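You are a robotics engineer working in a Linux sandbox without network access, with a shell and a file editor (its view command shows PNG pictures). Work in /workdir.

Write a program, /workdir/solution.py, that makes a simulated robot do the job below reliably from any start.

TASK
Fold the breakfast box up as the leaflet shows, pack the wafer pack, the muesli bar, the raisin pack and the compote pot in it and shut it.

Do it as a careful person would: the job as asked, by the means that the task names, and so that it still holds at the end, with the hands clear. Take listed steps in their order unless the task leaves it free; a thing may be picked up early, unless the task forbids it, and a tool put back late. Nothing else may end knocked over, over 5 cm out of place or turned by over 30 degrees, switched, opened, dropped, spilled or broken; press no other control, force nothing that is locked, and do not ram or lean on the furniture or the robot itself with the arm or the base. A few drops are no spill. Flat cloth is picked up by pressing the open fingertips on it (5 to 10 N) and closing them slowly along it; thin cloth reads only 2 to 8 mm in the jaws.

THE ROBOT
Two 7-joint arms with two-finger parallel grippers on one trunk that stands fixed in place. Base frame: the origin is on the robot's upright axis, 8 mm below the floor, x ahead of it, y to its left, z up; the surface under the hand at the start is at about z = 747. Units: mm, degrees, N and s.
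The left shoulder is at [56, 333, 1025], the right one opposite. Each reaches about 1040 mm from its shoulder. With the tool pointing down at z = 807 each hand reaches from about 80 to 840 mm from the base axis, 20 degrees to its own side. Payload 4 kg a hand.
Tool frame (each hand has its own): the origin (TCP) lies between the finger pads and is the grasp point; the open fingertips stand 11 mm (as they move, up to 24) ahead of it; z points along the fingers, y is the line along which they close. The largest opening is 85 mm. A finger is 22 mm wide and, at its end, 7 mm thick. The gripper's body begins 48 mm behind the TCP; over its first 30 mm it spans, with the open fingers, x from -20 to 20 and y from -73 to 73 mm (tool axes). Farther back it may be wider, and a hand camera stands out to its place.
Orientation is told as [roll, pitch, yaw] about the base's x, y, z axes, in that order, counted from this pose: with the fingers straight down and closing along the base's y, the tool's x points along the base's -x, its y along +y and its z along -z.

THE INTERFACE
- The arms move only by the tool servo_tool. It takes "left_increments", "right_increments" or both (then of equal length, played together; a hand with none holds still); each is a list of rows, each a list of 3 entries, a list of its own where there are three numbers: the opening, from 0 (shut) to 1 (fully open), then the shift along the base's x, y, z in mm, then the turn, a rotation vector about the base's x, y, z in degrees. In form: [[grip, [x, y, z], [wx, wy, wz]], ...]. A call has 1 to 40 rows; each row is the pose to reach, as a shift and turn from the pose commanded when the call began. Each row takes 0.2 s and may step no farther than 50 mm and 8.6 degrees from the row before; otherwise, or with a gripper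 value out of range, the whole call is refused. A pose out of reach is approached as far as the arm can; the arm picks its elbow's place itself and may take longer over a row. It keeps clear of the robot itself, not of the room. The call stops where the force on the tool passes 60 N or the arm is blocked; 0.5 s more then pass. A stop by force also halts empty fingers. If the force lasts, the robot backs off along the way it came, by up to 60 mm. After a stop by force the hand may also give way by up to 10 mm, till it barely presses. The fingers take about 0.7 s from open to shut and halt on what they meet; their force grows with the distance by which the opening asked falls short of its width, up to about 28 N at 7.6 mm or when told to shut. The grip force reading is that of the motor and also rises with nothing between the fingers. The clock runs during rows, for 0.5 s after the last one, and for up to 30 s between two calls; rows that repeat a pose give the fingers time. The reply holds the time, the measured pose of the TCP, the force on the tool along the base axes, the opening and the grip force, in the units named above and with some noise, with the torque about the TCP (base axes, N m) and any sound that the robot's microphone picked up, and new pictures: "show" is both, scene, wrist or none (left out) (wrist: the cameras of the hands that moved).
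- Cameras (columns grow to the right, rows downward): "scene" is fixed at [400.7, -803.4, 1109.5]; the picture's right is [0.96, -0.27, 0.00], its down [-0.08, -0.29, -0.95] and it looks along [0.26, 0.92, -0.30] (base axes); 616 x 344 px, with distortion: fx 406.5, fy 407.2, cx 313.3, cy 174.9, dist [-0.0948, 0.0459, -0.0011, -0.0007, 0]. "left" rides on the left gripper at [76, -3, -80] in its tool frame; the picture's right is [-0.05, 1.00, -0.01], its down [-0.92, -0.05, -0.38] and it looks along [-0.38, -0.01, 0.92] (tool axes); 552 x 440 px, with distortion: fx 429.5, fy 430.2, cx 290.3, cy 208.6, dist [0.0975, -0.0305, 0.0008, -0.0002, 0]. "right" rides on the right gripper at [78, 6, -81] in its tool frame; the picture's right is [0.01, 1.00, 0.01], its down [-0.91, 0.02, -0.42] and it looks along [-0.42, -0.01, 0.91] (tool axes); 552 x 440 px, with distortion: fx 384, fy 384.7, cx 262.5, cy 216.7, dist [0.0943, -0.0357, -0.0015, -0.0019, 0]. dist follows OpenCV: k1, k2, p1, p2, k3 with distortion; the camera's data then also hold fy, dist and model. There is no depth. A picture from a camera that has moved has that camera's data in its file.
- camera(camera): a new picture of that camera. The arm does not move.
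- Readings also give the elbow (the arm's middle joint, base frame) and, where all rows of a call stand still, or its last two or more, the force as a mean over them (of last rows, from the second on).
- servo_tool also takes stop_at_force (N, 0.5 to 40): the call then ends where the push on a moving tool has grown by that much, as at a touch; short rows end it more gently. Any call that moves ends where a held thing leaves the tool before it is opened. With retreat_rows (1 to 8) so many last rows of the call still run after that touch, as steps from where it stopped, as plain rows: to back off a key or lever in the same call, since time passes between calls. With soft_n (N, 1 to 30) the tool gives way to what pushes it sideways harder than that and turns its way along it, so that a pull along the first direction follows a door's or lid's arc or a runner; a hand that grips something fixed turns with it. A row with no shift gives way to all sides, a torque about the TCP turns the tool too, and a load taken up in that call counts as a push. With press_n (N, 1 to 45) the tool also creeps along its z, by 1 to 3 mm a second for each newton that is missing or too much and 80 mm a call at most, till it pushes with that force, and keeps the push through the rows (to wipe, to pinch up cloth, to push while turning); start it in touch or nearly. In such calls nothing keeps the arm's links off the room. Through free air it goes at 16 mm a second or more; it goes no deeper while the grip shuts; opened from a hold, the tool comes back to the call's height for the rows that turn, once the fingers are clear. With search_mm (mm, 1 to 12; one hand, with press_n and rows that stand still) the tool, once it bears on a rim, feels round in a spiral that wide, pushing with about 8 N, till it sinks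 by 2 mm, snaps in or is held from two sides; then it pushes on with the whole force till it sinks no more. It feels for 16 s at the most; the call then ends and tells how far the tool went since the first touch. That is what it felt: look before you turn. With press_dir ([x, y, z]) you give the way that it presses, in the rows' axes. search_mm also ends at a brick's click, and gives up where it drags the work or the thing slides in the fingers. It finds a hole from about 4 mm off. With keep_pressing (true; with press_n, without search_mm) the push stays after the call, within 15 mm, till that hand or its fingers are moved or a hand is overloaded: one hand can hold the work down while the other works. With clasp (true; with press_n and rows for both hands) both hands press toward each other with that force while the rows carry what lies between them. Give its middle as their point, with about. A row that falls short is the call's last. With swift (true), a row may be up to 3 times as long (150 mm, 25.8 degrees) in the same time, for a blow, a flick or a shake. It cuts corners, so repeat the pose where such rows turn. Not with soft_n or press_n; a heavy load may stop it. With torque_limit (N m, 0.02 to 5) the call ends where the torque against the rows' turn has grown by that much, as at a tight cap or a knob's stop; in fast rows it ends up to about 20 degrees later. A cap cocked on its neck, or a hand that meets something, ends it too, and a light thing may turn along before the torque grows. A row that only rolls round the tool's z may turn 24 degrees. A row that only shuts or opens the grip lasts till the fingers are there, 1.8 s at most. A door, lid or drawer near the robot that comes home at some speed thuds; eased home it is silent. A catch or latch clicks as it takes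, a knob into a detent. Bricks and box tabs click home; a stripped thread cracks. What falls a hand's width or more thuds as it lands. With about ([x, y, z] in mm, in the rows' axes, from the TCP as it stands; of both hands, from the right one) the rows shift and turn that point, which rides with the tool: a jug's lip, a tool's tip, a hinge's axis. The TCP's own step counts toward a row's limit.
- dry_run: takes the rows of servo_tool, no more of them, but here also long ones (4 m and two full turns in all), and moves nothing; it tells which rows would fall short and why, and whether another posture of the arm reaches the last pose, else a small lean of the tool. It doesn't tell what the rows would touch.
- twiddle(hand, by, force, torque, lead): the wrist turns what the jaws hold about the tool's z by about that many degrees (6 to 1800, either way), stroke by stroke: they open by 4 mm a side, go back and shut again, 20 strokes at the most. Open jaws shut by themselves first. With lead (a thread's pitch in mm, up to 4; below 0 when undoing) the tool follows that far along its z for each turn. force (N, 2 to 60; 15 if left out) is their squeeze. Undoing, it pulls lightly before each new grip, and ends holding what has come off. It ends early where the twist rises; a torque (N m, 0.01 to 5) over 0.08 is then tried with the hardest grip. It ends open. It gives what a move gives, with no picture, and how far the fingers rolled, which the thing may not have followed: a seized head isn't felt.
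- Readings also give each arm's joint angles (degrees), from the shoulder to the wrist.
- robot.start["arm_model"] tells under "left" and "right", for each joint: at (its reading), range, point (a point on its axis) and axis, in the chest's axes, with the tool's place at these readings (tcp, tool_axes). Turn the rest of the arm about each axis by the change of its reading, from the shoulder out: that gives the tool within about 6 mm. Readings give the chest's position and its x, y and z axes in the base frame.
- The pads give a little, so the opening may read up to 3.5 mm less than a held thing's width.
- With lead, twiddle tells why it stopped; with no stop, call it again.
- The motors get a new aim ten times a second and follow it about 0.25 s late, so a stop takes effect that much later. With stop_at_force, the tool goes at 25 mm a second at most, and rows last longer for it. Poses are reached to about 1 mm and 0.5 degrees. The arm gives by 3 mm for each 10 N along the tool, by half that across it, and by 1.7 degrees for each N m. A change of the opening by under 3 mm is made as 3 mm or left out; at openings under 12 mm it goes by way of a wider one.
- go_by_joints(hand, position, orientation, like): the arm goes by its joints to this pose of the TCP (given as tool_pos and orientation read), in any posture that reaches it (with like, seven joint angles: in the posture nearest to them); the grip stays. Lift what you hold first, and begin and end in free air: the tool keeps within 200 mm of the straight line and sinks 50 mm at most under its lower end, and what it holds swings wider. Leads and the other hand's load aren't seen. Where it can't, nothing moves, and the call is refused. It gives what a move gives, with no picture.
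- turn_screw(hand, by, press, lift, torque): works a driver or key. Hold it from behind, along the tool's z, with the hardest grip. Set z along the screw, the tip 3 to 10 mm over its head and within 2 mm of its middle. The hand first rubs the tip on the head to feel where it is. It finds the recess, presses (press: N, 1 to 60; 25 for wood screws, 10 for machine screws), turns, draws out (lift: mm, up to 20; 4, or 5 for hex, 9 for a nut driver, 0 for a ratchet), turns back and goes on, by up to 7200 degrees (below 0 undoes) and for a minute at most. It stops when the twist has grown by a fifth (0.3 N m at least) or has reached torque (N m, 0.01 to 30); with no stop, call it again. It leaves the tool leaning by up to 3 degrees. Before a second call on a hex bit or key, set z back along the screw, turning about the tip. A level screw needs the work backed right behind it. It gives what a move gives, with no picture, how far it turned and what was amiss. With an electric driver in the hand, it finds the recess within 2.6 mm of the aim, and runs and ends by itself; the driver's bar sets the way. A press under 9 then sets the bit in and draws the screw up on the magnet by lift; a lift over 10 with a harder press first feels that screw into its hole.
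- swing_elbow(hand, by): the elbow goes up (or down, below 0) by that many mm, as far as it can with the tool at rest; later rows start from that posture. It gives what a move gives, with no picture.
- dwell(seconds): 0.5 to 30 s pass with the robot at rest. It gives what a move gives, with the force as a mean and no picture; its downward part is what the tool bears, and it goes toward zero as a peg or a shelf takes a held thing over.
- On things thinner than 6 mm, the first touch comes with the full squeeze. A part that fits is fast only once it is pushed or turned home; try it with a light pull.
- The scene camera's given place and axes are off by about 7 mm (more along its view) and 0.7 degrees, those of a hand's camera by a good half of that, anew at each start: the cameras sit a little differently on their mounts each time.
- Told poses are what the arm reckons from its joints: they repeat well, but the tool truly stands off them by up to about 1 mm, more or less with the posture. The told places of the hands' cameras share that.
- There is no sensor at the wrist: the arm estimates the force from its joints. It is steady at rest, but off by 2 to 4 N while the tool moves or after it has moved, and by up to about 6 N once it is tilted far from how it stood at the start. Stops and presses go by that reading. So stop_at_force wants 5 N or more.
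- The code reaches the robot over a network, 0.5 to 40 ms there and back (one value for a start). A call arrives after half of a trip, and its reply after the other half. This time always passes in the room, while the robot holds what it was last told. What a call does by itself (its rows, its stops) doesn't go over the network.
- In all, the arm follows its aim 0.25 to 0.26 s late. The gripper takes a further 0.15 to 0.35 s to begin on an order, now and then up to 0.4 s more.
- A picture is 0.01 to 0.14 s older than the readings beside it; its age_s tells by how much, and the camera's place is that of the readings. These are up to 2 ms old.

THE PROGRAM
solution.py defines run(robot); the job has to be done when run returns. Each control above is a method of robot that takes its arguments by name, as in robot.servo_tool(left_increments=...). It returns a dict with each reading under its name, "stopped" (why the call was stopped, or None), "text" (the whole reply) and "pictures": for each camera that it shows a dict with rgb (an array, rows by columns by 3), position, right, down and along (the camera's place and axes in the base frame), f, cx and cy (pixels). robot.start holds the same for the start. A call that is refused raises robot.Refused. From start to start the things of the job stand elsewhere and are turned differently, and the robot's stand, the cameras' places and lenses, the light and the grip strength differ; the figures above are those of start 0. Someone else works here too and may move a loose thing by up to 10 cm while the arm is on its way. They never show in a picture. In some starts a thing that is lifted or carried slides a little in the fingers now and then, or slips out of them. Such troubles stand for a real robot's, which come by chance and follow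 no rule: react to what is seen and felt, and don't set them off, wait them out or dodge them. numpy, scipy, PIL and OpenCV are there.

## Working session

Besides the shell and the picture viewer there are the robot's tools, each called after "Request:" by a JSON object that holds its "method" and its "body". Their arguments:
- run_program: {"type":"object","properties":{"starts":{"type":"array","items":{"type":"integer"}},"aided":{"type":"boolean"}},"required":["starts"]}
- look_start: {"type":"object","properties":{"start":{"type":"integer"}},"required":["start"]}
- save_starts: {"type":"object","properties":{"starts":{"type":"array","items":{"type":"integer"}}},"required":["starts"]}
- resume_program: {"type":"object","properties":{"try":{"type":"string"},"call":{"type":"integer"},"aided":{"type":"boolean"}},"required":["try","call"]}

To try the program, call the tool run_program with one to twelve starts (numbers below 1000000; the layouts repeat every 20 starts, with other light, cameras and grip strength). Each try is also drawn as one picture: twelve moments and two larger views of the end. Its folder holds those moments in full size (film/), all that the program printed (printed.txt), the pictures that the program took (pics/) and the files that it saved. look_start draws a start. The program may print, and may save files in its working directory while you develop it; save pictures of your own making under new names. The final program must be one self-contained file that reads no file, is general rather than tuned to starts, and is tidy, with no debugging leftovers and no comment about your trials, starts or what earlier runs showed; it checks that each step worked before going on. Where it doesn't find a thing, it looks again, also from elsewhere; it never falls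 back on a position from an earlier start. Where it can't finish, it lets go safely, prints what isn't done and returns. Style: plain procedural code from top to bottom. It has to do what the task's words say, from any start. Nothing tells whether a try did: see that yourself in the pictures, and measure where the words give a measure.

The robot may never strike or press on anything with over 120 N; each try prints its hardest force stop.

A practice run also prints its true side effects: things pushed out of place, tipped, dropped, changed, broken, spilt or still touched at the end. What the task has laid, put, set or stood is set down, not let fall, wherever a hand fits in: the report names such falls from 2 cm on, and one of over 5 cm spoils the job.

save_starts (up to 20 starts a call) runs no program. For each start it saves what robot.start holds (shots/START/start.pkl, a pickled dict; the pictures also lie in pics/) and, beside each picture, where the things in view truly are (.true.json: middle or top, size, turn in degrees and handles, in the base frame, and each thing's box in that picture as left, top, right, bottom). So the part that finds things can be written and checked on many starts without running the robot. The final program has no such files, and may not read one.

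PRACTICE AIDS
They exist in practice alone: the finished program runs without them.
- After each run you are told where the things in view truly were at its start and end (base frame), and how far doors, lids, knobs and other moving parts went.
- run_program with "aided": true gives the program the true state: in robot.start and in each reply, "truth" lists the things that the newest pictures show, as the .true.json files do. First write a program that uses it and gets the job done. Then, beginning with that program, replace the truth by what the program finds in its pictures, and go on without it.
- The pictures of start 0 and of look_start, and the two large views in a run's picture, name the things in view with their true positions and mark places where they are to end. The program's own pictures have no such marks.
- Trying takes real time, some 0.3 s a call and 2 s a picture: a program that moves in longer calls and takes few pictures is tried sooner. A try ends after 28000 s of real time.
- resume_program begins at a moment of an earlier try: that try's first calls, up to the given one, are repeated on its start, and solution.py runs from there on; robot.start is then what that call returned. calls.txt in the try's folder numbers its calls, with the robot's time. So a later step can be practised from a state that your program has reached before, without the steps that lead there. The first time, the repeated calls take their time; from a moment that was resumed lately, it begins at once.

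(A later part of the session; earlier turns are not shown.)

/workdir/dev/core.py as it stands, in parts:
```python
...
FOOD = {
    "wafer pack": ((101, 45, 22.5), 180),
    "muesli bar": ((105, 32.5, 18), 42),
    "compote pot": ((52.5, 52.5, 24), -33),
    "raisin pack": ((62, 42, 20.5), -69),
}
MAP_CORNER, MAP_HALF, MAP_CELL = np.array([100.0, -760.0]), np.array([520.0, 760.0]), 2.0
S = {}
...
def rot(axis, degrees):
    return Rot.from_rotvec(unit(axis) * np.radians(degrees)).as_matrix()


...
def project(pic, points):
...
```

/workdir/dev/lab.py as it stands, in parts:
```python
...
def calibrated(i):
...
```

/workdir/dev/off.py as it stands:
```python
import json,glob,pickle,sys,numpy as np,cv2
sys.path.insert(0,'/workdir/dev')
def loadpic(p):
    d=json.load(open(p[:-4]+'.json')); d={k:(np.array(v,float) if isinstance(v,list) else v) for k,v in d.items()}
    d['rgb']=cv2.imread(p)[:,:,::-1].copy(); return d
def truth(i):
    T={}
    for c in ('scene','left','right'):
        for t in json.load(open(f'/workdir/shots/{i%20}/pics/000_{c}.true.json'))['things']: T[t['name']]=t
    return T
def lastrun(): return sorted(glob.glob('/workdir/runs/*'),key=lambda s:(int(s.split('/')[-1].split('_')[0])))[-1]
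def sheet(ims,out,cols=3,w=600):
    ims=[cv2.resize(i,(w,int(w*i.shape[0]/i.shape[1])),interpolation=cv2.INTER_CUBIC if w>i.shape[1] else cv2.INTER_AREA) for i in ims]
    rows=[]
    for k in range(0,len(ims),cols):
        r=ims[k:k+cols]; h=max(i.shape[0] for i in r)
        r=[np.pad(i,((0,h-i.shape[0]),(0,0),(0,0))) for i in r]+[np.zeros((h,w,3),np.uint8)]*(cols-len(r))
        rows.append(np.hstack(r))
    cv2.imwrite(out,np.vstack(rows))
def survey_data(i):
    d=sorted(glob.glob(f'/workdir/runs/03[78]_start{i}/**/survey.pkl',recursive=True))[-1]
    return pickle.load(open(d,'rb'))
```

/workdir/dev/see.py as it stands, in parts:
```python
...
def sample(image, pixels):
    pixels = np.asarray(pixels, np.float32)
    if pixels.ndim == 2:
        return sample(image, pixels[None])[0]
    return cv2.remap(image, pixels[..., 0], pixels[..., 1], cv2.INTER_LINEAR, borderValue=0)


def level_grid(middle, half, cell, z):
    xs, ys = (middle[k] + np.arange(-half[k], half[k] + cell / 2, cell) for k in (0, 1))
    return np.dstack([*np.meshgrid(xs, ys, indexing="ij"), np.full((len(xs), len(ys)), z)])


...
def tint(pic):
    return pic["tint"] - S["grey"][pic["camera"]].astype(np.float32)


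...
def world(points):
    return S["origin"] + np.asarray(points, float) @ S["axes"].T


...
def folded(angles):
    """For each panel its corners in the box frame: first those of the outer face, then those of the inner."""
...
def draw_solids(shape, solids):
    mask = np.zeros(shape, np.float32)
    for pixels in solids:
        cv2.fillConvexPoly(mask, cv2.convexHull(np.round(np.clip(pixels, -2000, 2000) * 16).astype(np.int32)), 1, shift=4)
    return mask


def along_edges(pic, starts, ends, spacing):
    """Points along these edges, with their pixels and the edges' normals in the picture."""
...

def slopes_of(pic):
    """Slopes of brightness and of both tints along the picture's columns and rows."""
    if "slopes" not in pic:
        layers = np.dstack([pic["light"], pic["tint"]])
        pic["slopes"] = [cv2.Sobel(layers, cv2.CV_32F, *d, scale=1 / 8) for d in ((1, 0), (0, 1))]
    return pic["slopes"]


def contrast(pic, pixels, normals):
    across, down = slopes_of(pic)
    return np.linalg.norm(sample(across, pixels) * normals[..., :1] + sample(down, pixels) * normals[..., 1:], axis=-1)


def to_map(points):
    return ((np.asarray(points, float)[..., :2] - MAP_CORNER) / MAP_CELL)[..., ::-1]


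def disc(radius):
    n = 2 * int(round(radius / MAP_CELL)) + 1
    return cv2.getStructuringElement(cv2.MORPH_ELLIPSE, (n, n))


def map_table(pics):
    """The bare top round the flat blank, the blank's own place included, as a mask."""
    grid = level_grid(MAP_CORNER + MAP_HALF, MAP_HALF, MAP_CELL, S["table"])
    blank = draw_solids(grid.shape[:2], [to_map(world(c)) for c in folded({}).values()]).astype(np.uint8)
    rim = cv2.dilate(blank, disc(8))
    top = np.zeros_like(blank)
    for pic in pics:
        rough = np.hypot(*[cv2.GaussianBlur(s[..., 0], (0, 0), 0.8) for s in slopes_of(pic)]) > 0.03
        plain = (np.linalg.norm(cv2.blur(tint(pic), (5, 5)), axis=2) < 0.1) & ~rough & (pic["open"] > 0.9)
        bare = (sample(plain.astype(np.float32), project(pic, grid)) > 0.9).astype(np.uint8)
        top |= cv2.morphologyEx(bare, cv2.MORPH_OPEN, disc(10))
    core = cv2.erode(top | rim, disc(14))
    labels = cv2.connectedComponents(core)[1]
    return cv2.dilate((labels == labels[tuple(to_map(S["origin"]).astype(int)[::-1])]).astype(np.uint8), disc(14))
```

View /workdir/tmp/a.png

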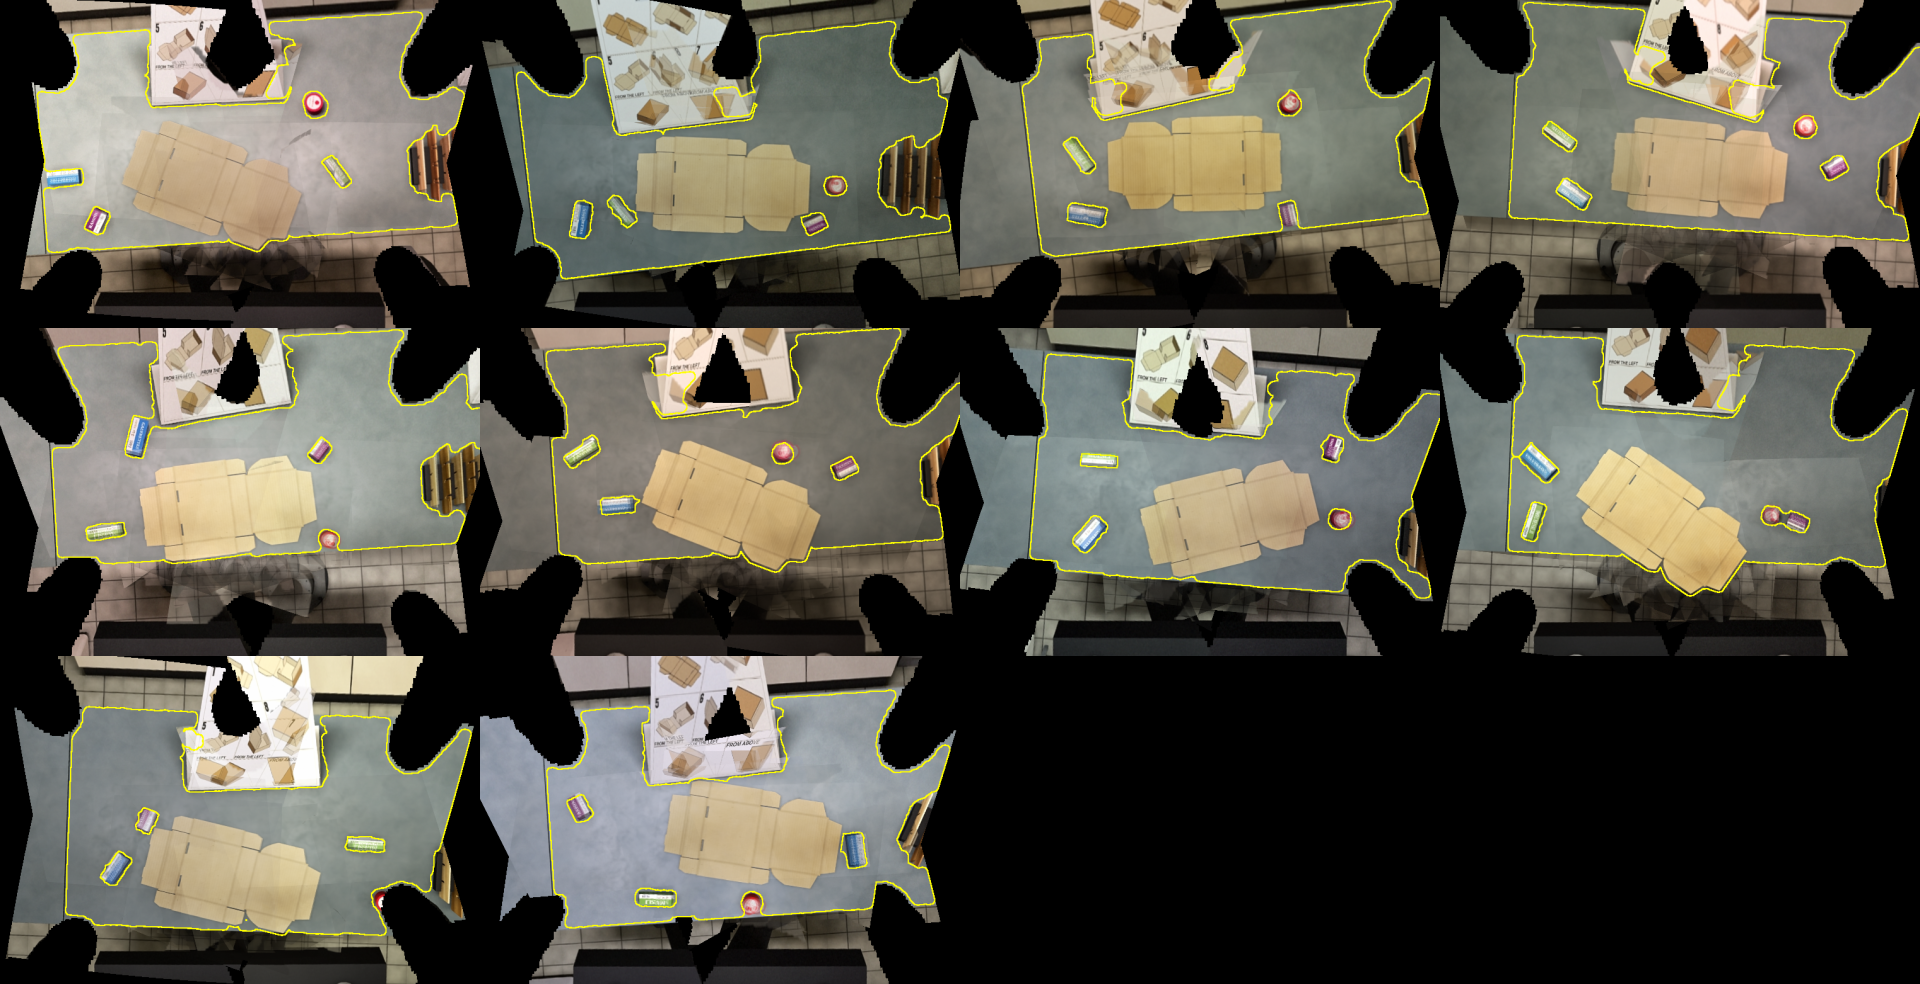

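```bash
cd /workdir && python3 - <<'E'
s=open('dev/see.py').read()
s=s[:s.index("def map_table")]+'''def plain(pic, card):
    """Pixels that show nothing but smooth table, or smooth card as well."""
    smooth = np.hypot(*[cv2.GaussianBlur(s[..., 0], (0, 0), 0.8) for s in slopes_of(pic)]) < 0.03
    warm, green = cv2.blur(tint(pic), (5, 5)).transpose(2, 0, 1)
    brown = (warm > 0.15) & (warm < 0.9) & (np.abs(green - 0.15 * warm) < 0.1)
    return smooth & ((np.hypot(warm, green) < 0.1) | (brown & card))


def map_table(pics):
    """The bare top round the flat blank, the blank's own place included, as a mask."""
    grid = level_grid(MAP_CORNER + MAP_HALF, MAP_HALF, MAP_CELL, S["table"])
    blank = draw_solids(grid.shape[:2], [to_map(world(c)) for c in folded({}).values()]).astype(np.uint8)
    top = np.zeros_like(blank)
    for pic in pics:
        bare = sample(plain(pic, False) * pic["open"], project(pic, grid)) > 0.9
        labels = cv2.connectedComponents(cv2.erode(bare.astype(np.uint8), disc(10)))[1]
        beside = np.bincount(labels[cv2.dilate(blank, disc(26)) > 0], minlength=labels.max() + 1) > 30
        top |= cv2.dilate((beside[labels] & (labels > 0)).astype(np.uint8), disc(14))
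    return top, cv2.dilate(blank, disc(10))


def near_edge(top):
    """The table's near edge as a point and the normal into the table."""
    columns = np.flatnonzero(top.any(0))
    rim = MAP_CORNER + MAP_CELL * np.c_[top.argmax(0)[columns], columns]
    best = (-np.inf,)
    for angle in np.radians(np.arange(-30, 30, 0.5)):
        depth = rim @ [np.cos(angle), np.sin(angle)]
        for at in np.percentile(depth, [5, 15, 30, 45]):
            best = max(best, ((np.abs(depth - at) < 5).sum() - (depth < at - 15).sum(), at, angle))
    normal = np.array([np.cos(best[2]), np.sin(best[2]), 0])
    return best[1] * normal, normal


# ---------------------------------------------------------------- the food

def food_corners(name, place, floor=0.0):
    """place: x, y, the heading of its length in degrees, length, width, height."""
    x, y, yaw, length, width, height = place
    if name == POT:
        ring = [(np.cos(a) * width / 2, np.sin(a) * width / 2) for a in np.arange(20) * np.pi / 10]
    else:
        ring = [(a * length / 2, b * width / 2) for a, b in ((1, 1), (-1, 1), (-1, -1), (1, -1))]
    return np.array([(*p, w) for w in (0, height) for p in ring]) @ rot(W, yaw).T + [x, y, S["table"] + floor]


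def colour_map(pic, name):
    warm, green = tint(pic).transpose(2, 0, 1)
    off = np.abs((np.degrees(np.arctan2(green, warm)) - FOOD[name][1] + 180) % 360 - 180)
    strength = np.clip((np.hypot(warm, green) - 0.1) / 0.2, 0, 1) * np.clip((24 - off) / 8, 0, 1)
    return (strength * (pic["light"] > 3.6) * pic["open"]).astype(np.float32)


def colour_spots(pics, name, middle, half):
    """Up to three places within half of middle where the pictures show this food's colour."""
    grid = level_grid(middle, half, 4, S["table"] + FOOD[name][0][2])
    seen = [cv2.GaussianBlur(sample(colour_map(p, name), project(p, grid)), (0, 0), 3.5) for p in pics]
    score = (np.max(seen, 0) + 0.2 * np.sum(seen, 0)) * sample(S["top"].astype(np.float32), to_map(grid))
    spots = []
    while len(spots) < 3 and score.max() > 0.06:
        spots.append(grid[np.unravel_index(score.argmax(), score.shape)])
        score[np.linalg.norm(grid - spots[-1], axis=2) < 55] = 0
    return spots


def fit_food(pics, name, spot, size, reach=30):
    """The place of a food of about this size within reach of spot, and the share of its outline that fits."""
    cell, maps = 1.5, []
    grid = level_grid(spot, (reach + 90,) * 2, cell, S["table"] + size[2])
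    pics = [p for p in pics if sample(p["open"], project(p, grid[40:-40, 40:-40])).mean() > 0.6]
    for pic in pics:
        pixels = project(pic, grid)
        ground = cv2.erode((sample(plain(pic, True).astype(np.float32), pixels) > 0.5).astype(np.uint8), np.ones((3, 3)))
        _, labels, stats, _ = cv2.connectedComponentsWithStats(ground, connectivity=4)
        ground = cv2.dilate(ground * (stats[labels, 4] * cell ** 2 > 5000), np.ones((5, 5)))
        maps.append((1 - 2 * ground.astype(np.float32) + sample(colour_map(pic, name), pixels)) * sample(pic["open"], pixels))
    best, middle = (-np.inf, None), grid[len(grid) // 2, len(grid) // 2]
    for yaw in range(0, 180, 180 if name == POT else 4) if pics else ():
        corners, score = food_corners(name, (*middle[:2], yaw, *size)) - middle, 0
        for pic, seen in zip(pics, maps):
            eye = pic["position"] - middle
            cast = eye + (corners - eye) * eye[2] / (eye[2] - corners[:, 2:])
            mask = draw_solids((121, 121), [cast[:, 1::-1] / cell + 60])
            score = score + cv2.matchTemplate(seen, 2 * mask - cv2.dilate(mask, np.ones((11, 11))), cv2.TM_CCORR)
        i, j = np.unravel_index(score.argmax(), score.shape)
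        best = max(best, (score[i, j], (*grid[i + 60, j + 60, :2], yaw, *size)))
    return trim_food(pics, name, best[1]) if pics else (None, 0.0)


def trim_food(pics, name, place, floor=0.0):
    """Draws a roughly known place onto the outermost sharp edges round it."""
    place, usual = np.array(place, float), np.array(place, float)
    for search in (7, 4, 2.5):
        rows, sought = [], 0
        corners = food_corners(name, place, floor)
        for pic in pics:
            scale = pic["f"] / np.linalg.norm(corners[0] - pic["position"])
            ring = corners[cv2.convexHull(project(pic, corners).astype(np.float32), returnPoints=False)[:, 0]]
            points, pixels, normals = along_edges(pic, ring, np.roll(ring, -1, 0), 3)
            steps = np.linspace(-search, search, 41) * scale
            lines = pixels[:, None] + steps[:, None] * normals[:, None]
            sharp = contrast(pic, lines, normals[:, None])
            peaks = (sharp >= cv2.dilate(sharp, np.ones((1, 5)))) & (sharp > np.maximum(0.025, 0.35 * sharp.max(1, keepdims=True)))
            peaks[:, [0, -1]] = False
            seen = sample(pic["open"], lines).min(1) > 0.9
            turn = rot(W, place[2])
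            local = (points - [*place[:2], 0]) @ turn * [1, 1, 0]
            grow = [np.outer(local[:, k] / place[3 + k], turn[:, k]) for k in (0, 1)]
            ways = [U, V, np.radians(np.cross(W, local @ turn.T)), *grow] if name != POT else [U, V, 0 * U, 0 * U, sum(grow)]
            slopes = [((project(pic, points + way) - pixels) * normals).sum(1) for way in ways]
            rows.append(np.column_stack([*slopes, steps[40 - peaks[:, ::-1].argmax(1)]])[seen & peaks.any(1)])
            sought += max(seen.sum(), 0.7 * len(seen))
        rows, stiff, change = np.vstack(rows), np.array([0.05, 0.05, 0.05, 0.4, 0.4]), np.zeros(5)
        for spread in (search, search / 2, 1, 1):
            weight = 1 / np.sqrt(1 + ((rows[:, 5] - rows[:, :5] @ change) / spread) ** 2)
            change = np.linalg.lstsq(np.vstack([rows[:, :5] * weight[:, None], np.diag(stiff)]),
                                     np.r_[rows[:, 5] * weight, stiff * (usual - place)[:5]], rcond=None)[0]
        place[:5] += np.clip(change, -12, 12)
        place[3] = place[4] if name == POT else place[3]
    likely = np.abs(place[3:5] / usual[3:5] - 1).max() < 0.16
    return place, likely * (np.abs(rows[:, 5] - rows[:, :5] @ change) < 1.5).sum() / sought
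'''
open('dev/see.py','w').write(s)
s=open('dev/core.py').read()
s=s.replace('MAP_CORNER, MAP_HALF, MAP_CELL =','POT = "compote pot"\nMAP_CORNER, MAP_HALF, MAP_CELL =')
open('dev/core.py','w').write(s)
E
cat > tmp/c.py <<'E'
exec(open('dev/lab.py').read())
def err(n,pl,t):
    if pl is None: return 'none'
    return '%.1f %.0f° %.0f %.0f'%(np.linalg.norm(pl[:2]-t['centre'][:2]),0 if n==POT else (pl[2]-t['yaw']+90)%180-90,pl[3]-t['size'][0],pl[4]-t['size'][1])
for i in range(10):
    pics,T,q=calibrated(i); t0=time.time()
    far=[p for p in pics if p['tag'] in 'abc']
    top,blank=map_table(far); e=near_edge(top); S['top']=cv2.morphologyEx(top|blank,cv2.MORPH_CLOSE,disc(45)); S['top']=cv2.dilate(S['top'],disc(30))
    o=f'{i} e{np.linalg.norm(e[0]):.0f}'
    for n in FOOD:
        sp=colour_spots(far,n,MAP_CORNER+MAP_HALF,MAP_HALF); F=[fit_food(far,n,s,FOOD[n][0]) for s in sp]
        o+=f" |{n[0]} "+','.join(f'{q:.2f}'[1:] if q<.995 else '1' for _,q in F)+' '+(err(n,max(F,key=lambda f:f[1])[0],T[n]) if F else '')
        c=[p for p in pics if p['tag']==n]; pl,q=fit_food(c,n,np.array(T[n]['centre'])+[8,-8,0],FOOD[n][0]); o+=f' c{q:.2f} '+err(n,pl,T[n])
    print(o,f'{time.time()-t0:.1f}s')
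E
python3 tmp/c.py
```

```text
0 e375 |w 1,.62,.00 1.0 0° -2 0 c0.99 0.6 0° -1 -1 |m .91,.89,.62 2.4 1° 1 1 c0.94 1.0 0° -1 2 |c 1,1,.45 1.2 0° -3 -3 c1.00 0.6 0° 1 1 |r 1,1,.30 0.8 -0° -3 -3 c0.97 2.0 -1° -2 -2 2.4s
1 e310 |w .90,.85 0.2 -0° -1 -1 c0.96 0.7 0° -2 -2 |m .99,.99,.69 0.5 0° -1 -2 c0.00 3.2 0° 6 -4 |c .87,.88,.49 1.1 0° -1 -1 c0.73 0.5 0° -1 -1 |r .80,.62 3.0 1° -1 -3 c0.99 1.5 1° -1 -2 2.6s
2 e373 |w .85,1,.44 1.3 -0° -2 -0 c0.99 1.3 0° -2 -2 |m .95,.94 0.8 0° -1 -0 c0.85 0.8 0° -0 -1 |c .84,.83,.22 1.2 0° -3 -3 c1.00 1.8 0° 1 1 |r .93,.22,.36 1.7 -0° -3 -2 c0.99 1.5 -0° -3 -1 2.8s
3 e415 |w .93,.95,.40 1.4 -0° -0 -2 c0.99 0.6 0° -2 -2 |m .84,.84 1.3 -0° 0 -1 c1.00 0.6 -0° -2 -0 |c .89,.98,.31 1.8 0° -2 -2 c0.86 0.7 0° 1 1 |r .85,.18,.42 1.5 -1° -3 -1 c0.93 2.0 -0° -3 -8 2.5s
4 e412 |w .99,.99 1.4 0° -4 -2 c1.00 0.7 -0° -2 -0 |m .06,.60,.00 21.9 0° -4 1 c1.00 1.0 1° -1 -1 |c .91,.99,.55 0.4 0° 1 1 c0.88 0.8 0° -1 -1 |r .98,.76 1.2 -1° -1 -0 c0.94 0.8 -1° 0 -1 2.9s
5 e417 |w .91,1,.43 1.1 0° -1 -2 c0.99 0.3 0° -1 -3 |m 1,1 1.9 -0° -1 -1 c1.00 1.2 -0° -1 -2 |c .88,.88,.96 1.0 0° -1 -1 c1.00 1.2 0° 1 1 |r .94,.00,.00 1.8 -0° -2 -0 c0.98 0.6 0° -1 -1 3.2s
6 e331 |w 1,1,.17 1.4 -0° -1 -1 c0.95 0.8 0° -1 -1 |m 1,1,.39 0.7 -0° -2 -3 c0.99 1.7 -0° -2 -1 |c .96,.99,.99 1.0 0° -1 -1 c0.96 2.2 0° -1 -1 |r 1 0.7 -1° -2 -0 c1.00 0.8 -2° -1 -0 2.4s
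7 e406 |w 1,.72,.25 1.1 0° -2 -1 c1.00 0.6 0° -1 -1 |m 1,1 0.8 -0° -1 -1 c1.00 0.9 -0° -3 -2 |c .90,.90,.54 0.1 0° 0 0 c0.98 1.9 0° -1 -1 |r .94 1.6 1° -1 -2 c0.99 2.2 1° -1 -2 2.0s
8 e267 |w .99,.79,.59 1.7 -0° -2 -0 c0.87 1.4 -0° -2 3 |m .72,.79 1.5 -0° -3 -1 c0.99 1.3 0° -1 -1 |c .54,.41 2.2 0° 1 1 c0.93 2.0 0° -1 -1 |r .98,.65,.35 1.4 1° -2 -1 c0.99 0.4 0° -2 -1 2.6s
9 e305 |w .99,.70,.54 0.7 -0° -1 -1 c0.99 0.3 -0° -1 -0 |m .83,1 0.6 -0° -2 -1 c1.00 0.3 -0° -2 -1 |c .89,1,.23 1.1 0° -4 -4 c0.82 0.9 0° -2 -2 |r .99 0.4 0° -1 -1 c0.96 1.2 -0° -2 -2 2.3s
```

```bash
cd /workdir && python3 - <<'E'
s=open('dev/see.py').read()
a=s.index('def slopes_of'); b=s.index('def contrast')
s=s[:a]+'''def slopes_of(pic):
    """Slopes of the three colours along the picture's columns and rows, as shares of the brightness thereabouts."""
    if "slopes" not in pic:
        rgb = cv2.GaussianBlur(pic["rgb"].astype(np.float32), (0, 0), 0.8)
        level = cv2.GaussianBlur(rgb.mean(2), (0, 0), 8)[..., None] + 20
        pic["slopes"] = [cv2.Sobel(rgb, cv2.CV_32F, *d, scale=1 / 8) / level for d in ((1, 0), (0, 1))]
    return pic["slopes"]


'''+s[b:]
s=s.replace("normals[..., 1:], axis=-1)","normals[..., 1:], axis=-1) / 1.7")
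s=s.replace("cv2.GaussianBlur(s[..., 0], (0, 0), 0.8) for s in slopes_of(pic)]) < 0.03","cv2.GaussianBlur(s.mean(2), (0, 0), 0.7) for s in slopes_of(pic)]) < 0.022")
s=s.replace("np.maximum(0.025, 0.35","np.maximum(0.02, 0.25")
open('dev/see.py','w').write(s)
s=open('tmp/c.py').read()
s=s.replace("for i in range(10):","""ims=[]
def show(p,n,pl,txt):
    if pl is None: return
    c=project(p,food_corners(n,pl)); m=c.mean(0); im=cv2.resize(cv2.getRectSubPix(p['rgb'][:,:,::-1].copy(),(190,190),tuple(map(float,m))),None,fx=2,fy=2)
    cv2.polylines(im,[cv2.convexHull((((c-m+94.5)*2+.5)*16).astype(np.int32))],True,(0,255,255),1,cv2.LINE_AA,4); cv2.putText(im,txt,(3,20),0,.7,(0,0,255),2); ims.append(im)
for i in range(10):""")
s=s.replace("    print(o,","""        if q<.8 or abs(pl[3:5]-T[n]['size'][:2]).max()>3: show(c[0],n,pl,f'{i}c {q:.2f}')
        for pl,q in F:
            if q>.6 and np.linalg.norm(pl[:2]-T[n]['centre'][:2])>4: show([p for p in far if p['tag']=='a'][int(pl[1]<0)],n,pl,f'{i}{n[0]} {q:.2f}')
    print(o,""")+"sheet(ims,'tmp/a.png',8,240)\n"
open('tmp/c.py','w').write(s)
E
python3 tmp/c.py
```

```text
0 e376 |w .99,.61,.00 1.1 0° -1 0 c0.75 1.2 0° -1 3 |m .88,.87,.63 3.2 0° 3 3 c0.94 1.4 0° -1 3 |c .96,.96,.52 1.3 0° -2 -2 c1.00 0.6 0° 0 0 |r 1,.99,.29 0.9 -0° -2 -3 c0.84 1.6 -1° -2 3 2.6s
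1 e310 |w .79,.66 0.4 -0° -1 0 c0.96 0.9 0° -1 -2 |m .00,.00,.59 2.7 0° 6 -2 c0.00 3.2 1° 6 -4 |c .88,.84,.48 1.0 0° -1 -1 c0.93 0.5 0° -1 -1 |r .79,.60 2.9 1° -1 -2 c0.66 5.1 1° 6 2 2.9s
2 e373 |w .77,.99,.46 1.4 0° -2 -1 c0.98 1.3 0° -2 -1 |m .88,.85 1.3 0° -1 0 c0.94 1.3 0° -1 0 |c .85,.85,.28 1.0 0° -1 -1 c0.88 1.7 0° 0 0 |r .90,.27,.44 1.9 -0° -2 -2 c1.00 1.2 -0° -3 -1 3.3s
3 e415 |w .92,.93,.37 1.3 -0° -0 -3 c0.92 0.8 0° -1 -2 |m .87,.87 1.3 -0° -3 -2 c0.86 0.6 -0° -2 0 |c .93,.91,.54 1.7 0° -0 -0 c0.89 1.0 0° 1 1 |r .86,.15,.40 1.7 -1° -2 -2 c0.88 3.7 -0° 3 -8 2.9s
4 e413 |w 1,1 2.0 -0° -3 -1 c0.94 0.5 0° -2 -1 |m .05,.52,.00 21.8 0° -4 2 c0.99 0.9 0° -1 -0 |c .98,.96,.45 0.6 0° -1 -1 c0.66 4.7 0° 7 7 |r .84,.35 1.4 -1° -0 4 c0.92 2.5 -1° -0 4 3.5s
5 e417 |w .93,1,.42 1.2 0° -1 -3 c0.99 0.2 0° -2 -3 |m .99,.99 2.2 -0° -1 -1 c0.85 2.5 0° 2 -3 |c .83,.81,.59 1.1 0° 0 0 c1.00 1.3 0° 1 1 |r .94,.48,.52 1.8 0° -2 -1 c0.97 0.8 0° -1 -1 3.8s
6 e332 |w .99,.99,.13 1.4 0° -1 -1 c0.96 2.6 -0° -1 3 |m .98,.98,.37 0.6 -0° -2 -3 c0.97 2.0 -0° -2 -1 |c .98,.97,.96 1.4 0° -1 -1 c0.98 2.3 0° -1 -1 |r .99 1.0 -0° -1 -0 c0.96 1.3 -1° 3 -1 2.8s
7 e406 |w .00,.80,.38 6.5 -1° -2 -1 c1.00 0.6 0° -2 -2 |m 1,1 1.0 -0° -2 -1 c1.00 0.5 -0° -2 -2 |c .88,.88,.41 0.8 0° -0 -0 c0.91 1.8 0° -1 -1 |r .87 1.5 1° 4 -1 c0.72 1.0 1° 4 1 2.4s
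8 e267 |w .60,.77,.54 5.7 -0° 7 -0 c0.68 3.0 -0° 2 4 |m .59,.70 3.4 -0° -0 -3 c1.00 1.1 0° -1 -0 |c .36,.43 782.1 0° 1 1 c0.98 1.8 0° -1 -1 |r .96,.61,.37 1.4 1° -2 -1 c0.93 2.9 0° -2 4 3.0s
9 e306 |w .97,.69,.52 1.0 -0° -0 -1 c1.00 0.5 -0° -1 -0 |m .68,.96 1.4 -0° -1 -3 c1.00 0.2 -0° -2 -1 |c .95,1,.25 0.6 0° -2 -2 c0.84 0.7 0° -2 -2 |r .99 0.2 -0° -1 -0 c0.91 1.4 -0° -1 -2 2.7s
```

View /workdir/tmp/a.png

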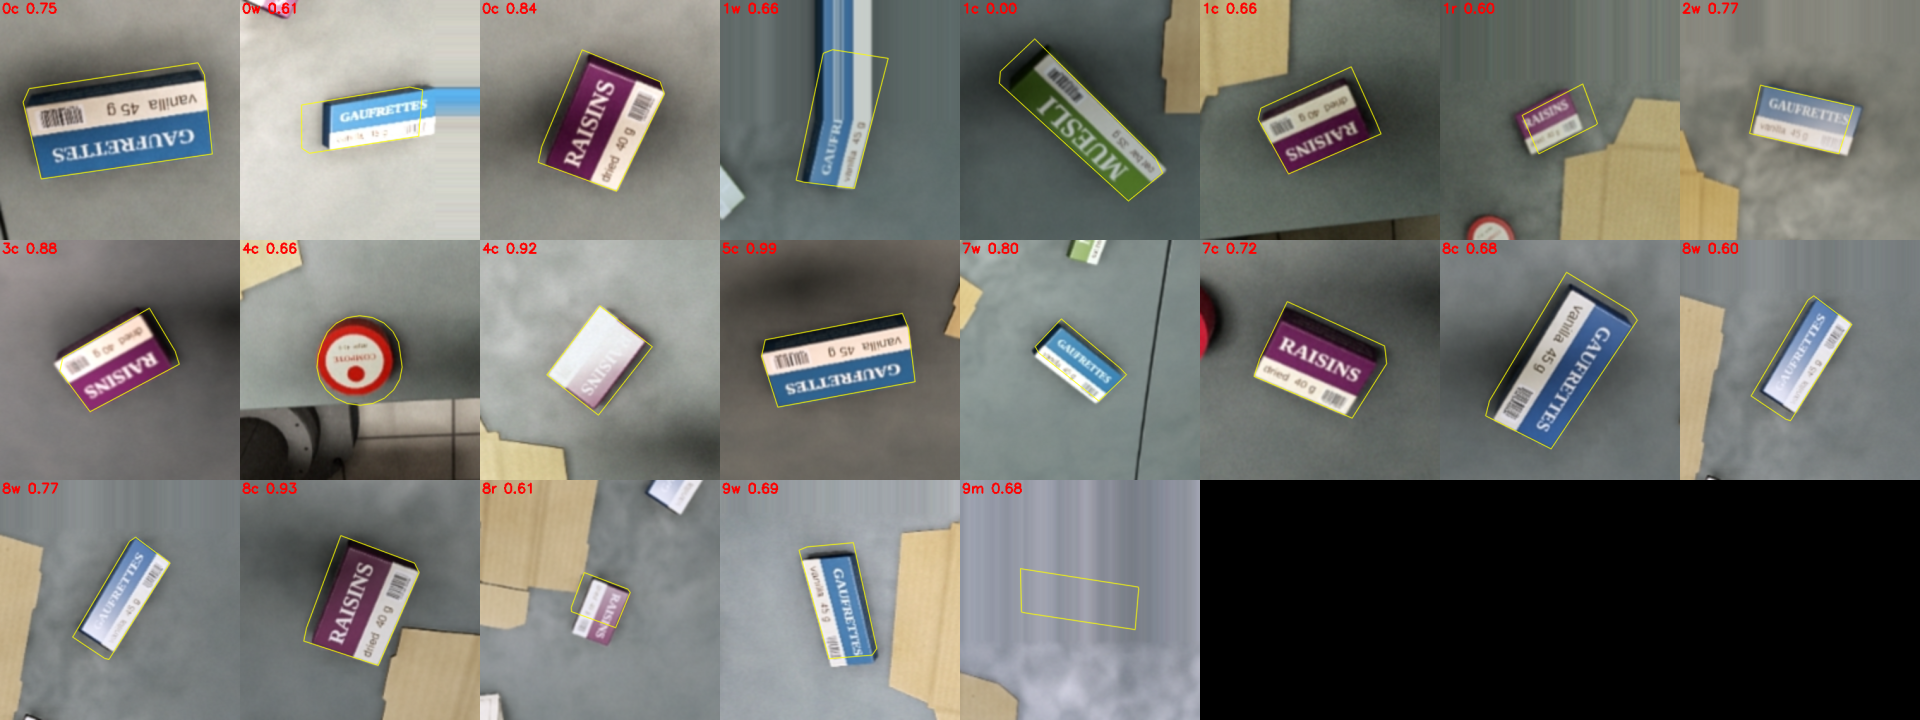

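```bash
cd /workdir && ls && ls dev tmp | head -100 && cat dev/core.py
```

```text
B
L
dev
pics
runs
shots
solution.py
start0
tmp
dev:
core.py
e1.py
e2.py
e3.py
e4.py
e5.py
fitk.py
harness.py
lab.py
off.py
s1.py
see.py
sh.py
xp.py

tmp:
a.png
b.png
c.py
g.py
k.py
m0.png
m1.png
ortho.py
parts.py
tab.py
top.py
import re

import numpy as np
import cv2
from scipy.spatial.transform import Rotation as Rot, Slerp

HANDS = ("left", "right")
DOWN = np.diag([-1.0, 1.0, -1.0])
JOINT_GIVE = 1e-6 * np.array([0.9, 0.85, 1.6, 1.35, 2.7, 2.5, 2.5])  # rad for each N mm
WRIST = 309.0  # from the wrist's centre to the TCP
U, V, W = np.eye(3)

# The blank in the box frame: panel -> (parent, the way out from its crease, the crease's place that way, outline).
PANELS = {
    "base": (None, U, 0, [(-96.5, -86.6), (96.5, -86.6), (96.5, 86.6), (-96.5, 86.6)]),
    "front wall": ("base", V, 86.6, [(-96.5, 86.6), (96.5, 86.6), (96.5, 139.6), (-96.5, 139.6)]),
    "wall top": ("front wall", V, 139.6, [(-92.5, 139.6), (92.5, 139.6), (92.5, 146.4), (-92.5, 146.4)]),
    "inner wall": ("wall top", V, 146.4, [(-92.5, 146.4), (92.5, 146.4), (90.7, 196.9), (-90.7, 196.9)]),
    "back wall": ("base", -V, 86.6, [(-96.5, -86.6), (96.5, -86.6), (96.5, -139.6), (-96.5, -139.6)]),
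    "lid": ("back wall", -V, 139.6, [(-92.1, -139.6), (92.1, -139.6), (92.1, -302.6), (-92.1, -302.6)]),
    "flap": ("lid", -V, 302.6, [(-88, -302.6), (88, -302.6), (75.7, -347.4), (-75.7, -347.4)]),
}
SIDES = {1: "far", -1: "near"}
ENDS = {1: "front", -1: "back"}
for s_, side_ in SIDES.items():
    PANELS[side_ + " side"] = ("base", s_ * U, 96.5, [(s_ * u_, v_) for u_, v_ in ((96.5, -83.2), (149.5, -83.2), (149.5, 83.2), (96.5, 83.2))])
    PANELS[side_ + " tab"] = ("inner wall", V, 196.9, [(s_ * u_, v_) for u_, v_ in ((35, 196.9), (70, 196.9), (69, 199.9), (36, 199.9))])
    PANELS[side_ + " wing"] = ("lid", s_ * U, 92.1, [(s_ * u_, v_) for u_, v_ in (
        (92.1, -145), (105, -150), (117, -160), (128, -176), (137.5, -195), (137.5, -278), (92.1, -296))])
    for t_, end_ in ENDS.items():
        PANELS[f"{side_} {end_} ear"] = (side_ + " side", t_ * V, 83.2, [(s_ * u_, t_ * v_) for u_, v_ in (
            (99, 83.2), (99, 143.1), (137.7, 143.1), (147.7, 123), (147.7, 83.2))])

# Food: name -> (usual length, width, height; hue of its colour against the table's tint, in degrees).
FOOD = {
    "wafer pack": ((101, 45, 22.5), 180),
    "muesli bar": ((105, 32.5, 18), 42),
    "compote pot": ((52.5, 52.5, 24), -33),
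    "raisin pack": ((62, 42, 20.5), -69),
}
POT = "compote pot"
MAP_CORNER, MAP_HALF, MAP_CELL = np.array([100.0, -760.0]), np.array([520.0, 760.0]), 2.0
S = {}


def unit(v):
    v = np.asarray(v, float)
    return v / np.linalg.norm(v)


def rot(axis, degrees):
    return Rot.from_rotvec(unit(axis) * np.radians(degrees)).as_matrix()


def told_pose(reply, hand):
    axes = Rot.from_euler("xyz", reply[hand + "_orientation"], degrees=True).as_matrix() @ DOWN
    return np.array(reply[hand + "_tool_pos"], float), axes


def begin(robot):
    S.update(robot=robot, start=robot.start, last=robot.start, cmd={}, fix={}, grey={}, brown={}, angles={}, table=742.0)
    for h in HANDS:
        S["cmd"][h] = (*told_pose(robot.start, h), min(85.0, robot.start[h + "_opening"]))


def resync(hand):
    S["cmd"][hand] = (*told_pose(S["last"], hand), S["cmd"][hand][2])


def between(a, b, t):
    turn = Rot.from_matrix(b[1] @ a[1].T).as_rotvec()
    return a[0] + (b[0] - a[0]) * t, Rot.from_rotvec(turn * t).as_matrix() @ a[1], a[2] + (b[2] - a[2]) * t


def move(paths, step=30.0, turn=7.0, hold=0, carrying=False, **options):
    """paths: hand -> list of (tcp, axes, opening mm); lists of equal length are played together."""
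    paths = {h: (p if isinstance(p, list) else [p]) for h, p in paths.items()}
    rows = {h: [] for h in paths}
    at = {h: S["cmd"][h] for h in paths}
    for k in range(max(len(p) for p in paths.values())):
        to = {h: p[min(k, len(p) - 1)] for h, p in paths.items()}
        n = 1
        for h in paths:
            angle = np.degrees(Rot.from_matrix(to[h][1] @ at[h][1].T).magnitude())
            n = max(n, int(np.ceil(np.linalg.norm(to[h][0] - at[h][0]) / step - 1e-6)), int(np.ceil(angle / turn - 1e-6)))
        for h in paths:
            rows[h] += [between(at[h], to[h], (i + 1) / n) for i in range(n)]
        at = to
    for h in paths:
        rows[h] += [rows[h][-1]] * hold
    while any(rows.values()):
        call, before = {}, dict(S["cmd"])
        for h in rows:
            p0, r0, _ = before[h]
            call[h + "_increments"] = [
                [float(np.clip(g / 85.0, 0, 1)), (p - p0).tolist(), np.degrees(Rot.from_matrix(r @ r0.T).as_rotvec()).tolist()]
                for p, r, g in rows[h][:40]]
        reply = S["last"] = S["robot"].servo_tool(**call, **options)
        if not reply["stopped"]:
            S["cmd"].update({h: rows[h][:40][-1] for h in rows})
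            for h in rows:
                if h + " hand out of reach" in reply["text"]:
                    resync(h)
            rows = {h: rows[h][40:] for h in rows}
            continue
        row = re.search(r"row (\d+)", reply["stopped"])
        done = int(row.group(1)) - 1 if row else 0
        S["cmd"].update({h: rows[h][min(done, len(rows[h]) - 1)] for h in rows})
        for h in HANDS:
            resync(h)
        if "left the tool" not in reply["stopped"] or carrying:
            break
        left = len(rows[next(iter(rows))]) - done
        rows = {h: [rows[h][done]] + rows[h][done:] if h in rows else [before[h]] * (left + 1) for h in HANDS}
    return reply


def jump(hand, pose, like=None):
    angles = Rot.from_matrix(pose[1] @ DOWN).as_euler("xyz", degrees=True)
    extra = {} if like is None else {"like": [float(a) for a in like]}
    S["last"] = S["robot"].go_by_joints(hand=hand, position=[float(x) for x in pose[0]], orientation=angles.tolist(), **extra)
    S["cmd"][hand] = (np.array(pose[0], float), pose[1], S["cmd"][hand][2])
    return S["last"]


def tool_axes(z, x):
    z = unit(z)
    x = unit(np.asarray(x, float) - z * np.dot(x, z))
    return np.column_stack([x, np.cross(z, x), z])


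def tip_reach(opening):
    """How far the fingertips stand ahead of the TCP."""
    return 11.0 - 44.0 + np.sqrt(57.5 ** 2 - (37.0 - (85.0 - opening) / 2) ** 2)


def project(pic, points):
    axes = np.array([pic["right"], pic["down"], pic["along"]], float)
    c = (np.asarray(points, float) - np.asarray(pic["position"], float)) @ axes.T
    depth = np.maximum(c[..., 2], 1e-3)
    x, y = c[..., 0] / depth, c[..., 1] / depth
    k1, k2, p1, p2, k3 = pic.get("dist", np.zeros(5))
    r2 = np.minimum(x * x + y * y, 1.3)
    radial = 1 + r2 * (k1 + r2 * (k2 + r2 * k3))
    u = x * radial + 2 * p1 * x * y + p2 * (r2 + 2 * x * x)
    v = y * radial + p1 * (r2 + 2 * y * y) + 2 * p2 * x * y
    return np.stack([pic["f"] * u + pic["cx"], pic.get("fy", pic["f"]) * v + pic["cy"]], -1)


def arm_frames(hand, joints):
    """TCP, tool axes, joint points and joint axes (base frame) at these joint angles."""
    start = S["start"]
    model = start["arm_model"][hand]
    chest = np.array(start["chest axes"], float).T
    turn, shift = chest, np.array(start["chest position"], float)
    points, axes = [], []
    for at, point, axis, q in zip(model["at"], np.array(model["point"]), np.array(model["axis"]), joints):
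        points.append(turn @ point + shift)
        axes.append(turn @ axis)
        step = rot(axis, q - at)
        shift = shift + turn @ (point - step @ point)
        turn = turn @ step
    return turn @ np.array(model["tcp"]) + shift, turn @ np.array(model["tool_axes"]).T, np.array(points), np.array(axes)


def jacobian(tcp, points, axes):
    return np.vstack([np.cross(axes, tcp - points).T, axes.T])


def solve_arm(hand, pose, seed):
    """Joint angles near seed that reach the pose with some play in every joint, or None."""
    limits = np.array(S["start"]["arm_model"][hand]["range"], float) + [4, -4]
    limits[3, 0] = 14
    q = np.clip(np.array(seed, float), *limits.T)
    weight = np.array([1, 1, 1, 300, 300, 300.0])
    for _ in range(60):
        tcp, axes, points, joint_axes = arm_frames(hand, q)
        error = np.r_[pose[0] - tcp, Rot.from_matrix(pose[1] @ axes.T).as_rotvec()] * weight
        if np.linalg.norm(error) < 0.5:
            return q
        jac = jacobian(tcp, points, joint_axes) * weight[:, None]
        step = np.degrees(jac.T @ np.linalg.solve(jac @ jac.T + 200 * np.eye(6), error))
        q = np.clip(q + step * min(1, 20 / np.abs(step).max()), *limits.T)
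    return None


def easy_posture(hand, pose):
    """An elbow-up posture that reaches the pose, with the wrist's last joint far from its ends."""
    side = 1 if hand == "left" else -1
    shoulder = np.array(S["start"]["arm_model"][hand]["point"][1])
    wrist = pose[0] - WRIST * pose[1][:, 2] - shoulder
    heading = np.degrees(np.arctan2(wrist[1], wrist[0]))
    seed = np.array([-side * (heading + 12 * side), 35, 22 * side, 75, -12 * side, 72, 0.0])
    axes = arm_frames(hand, seed)[1]
    seed[6] = np.degrees(np.arctan2(pose[1][:, 0] @ axes[:, 1], pose[1][:, 0] @ axes[:, 0])) * side
    return solve_arm(hand, pose, seed)


def pushing(hand, pose, force):
    """The pose to command so that the yielding arm stands at pose while its fingertips push with force."""
    joints = S["last"][hand + "_joint angles"]
    solved = solve_arm(hand, pose, joints)
    tcp, _, points, axes = arm_frames(hand, joints if solved is None else solved)
    jac, along = jacobian(tcp, points, axes), pose[1][:, 2]
    load = np.r_[force, np.cross(along * tip_reach(pose[2]), force)]
    give = jac @ (JOINT_GIVE * (jac.T @ load)) + np.r_[0.31 * along * (along @ force), 9e-6 * load[3:]]
    return pose[0] + give[:3], Rot.from_rotvec(give[3:]).as_matrix() @ pose[1], pose[2]
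```

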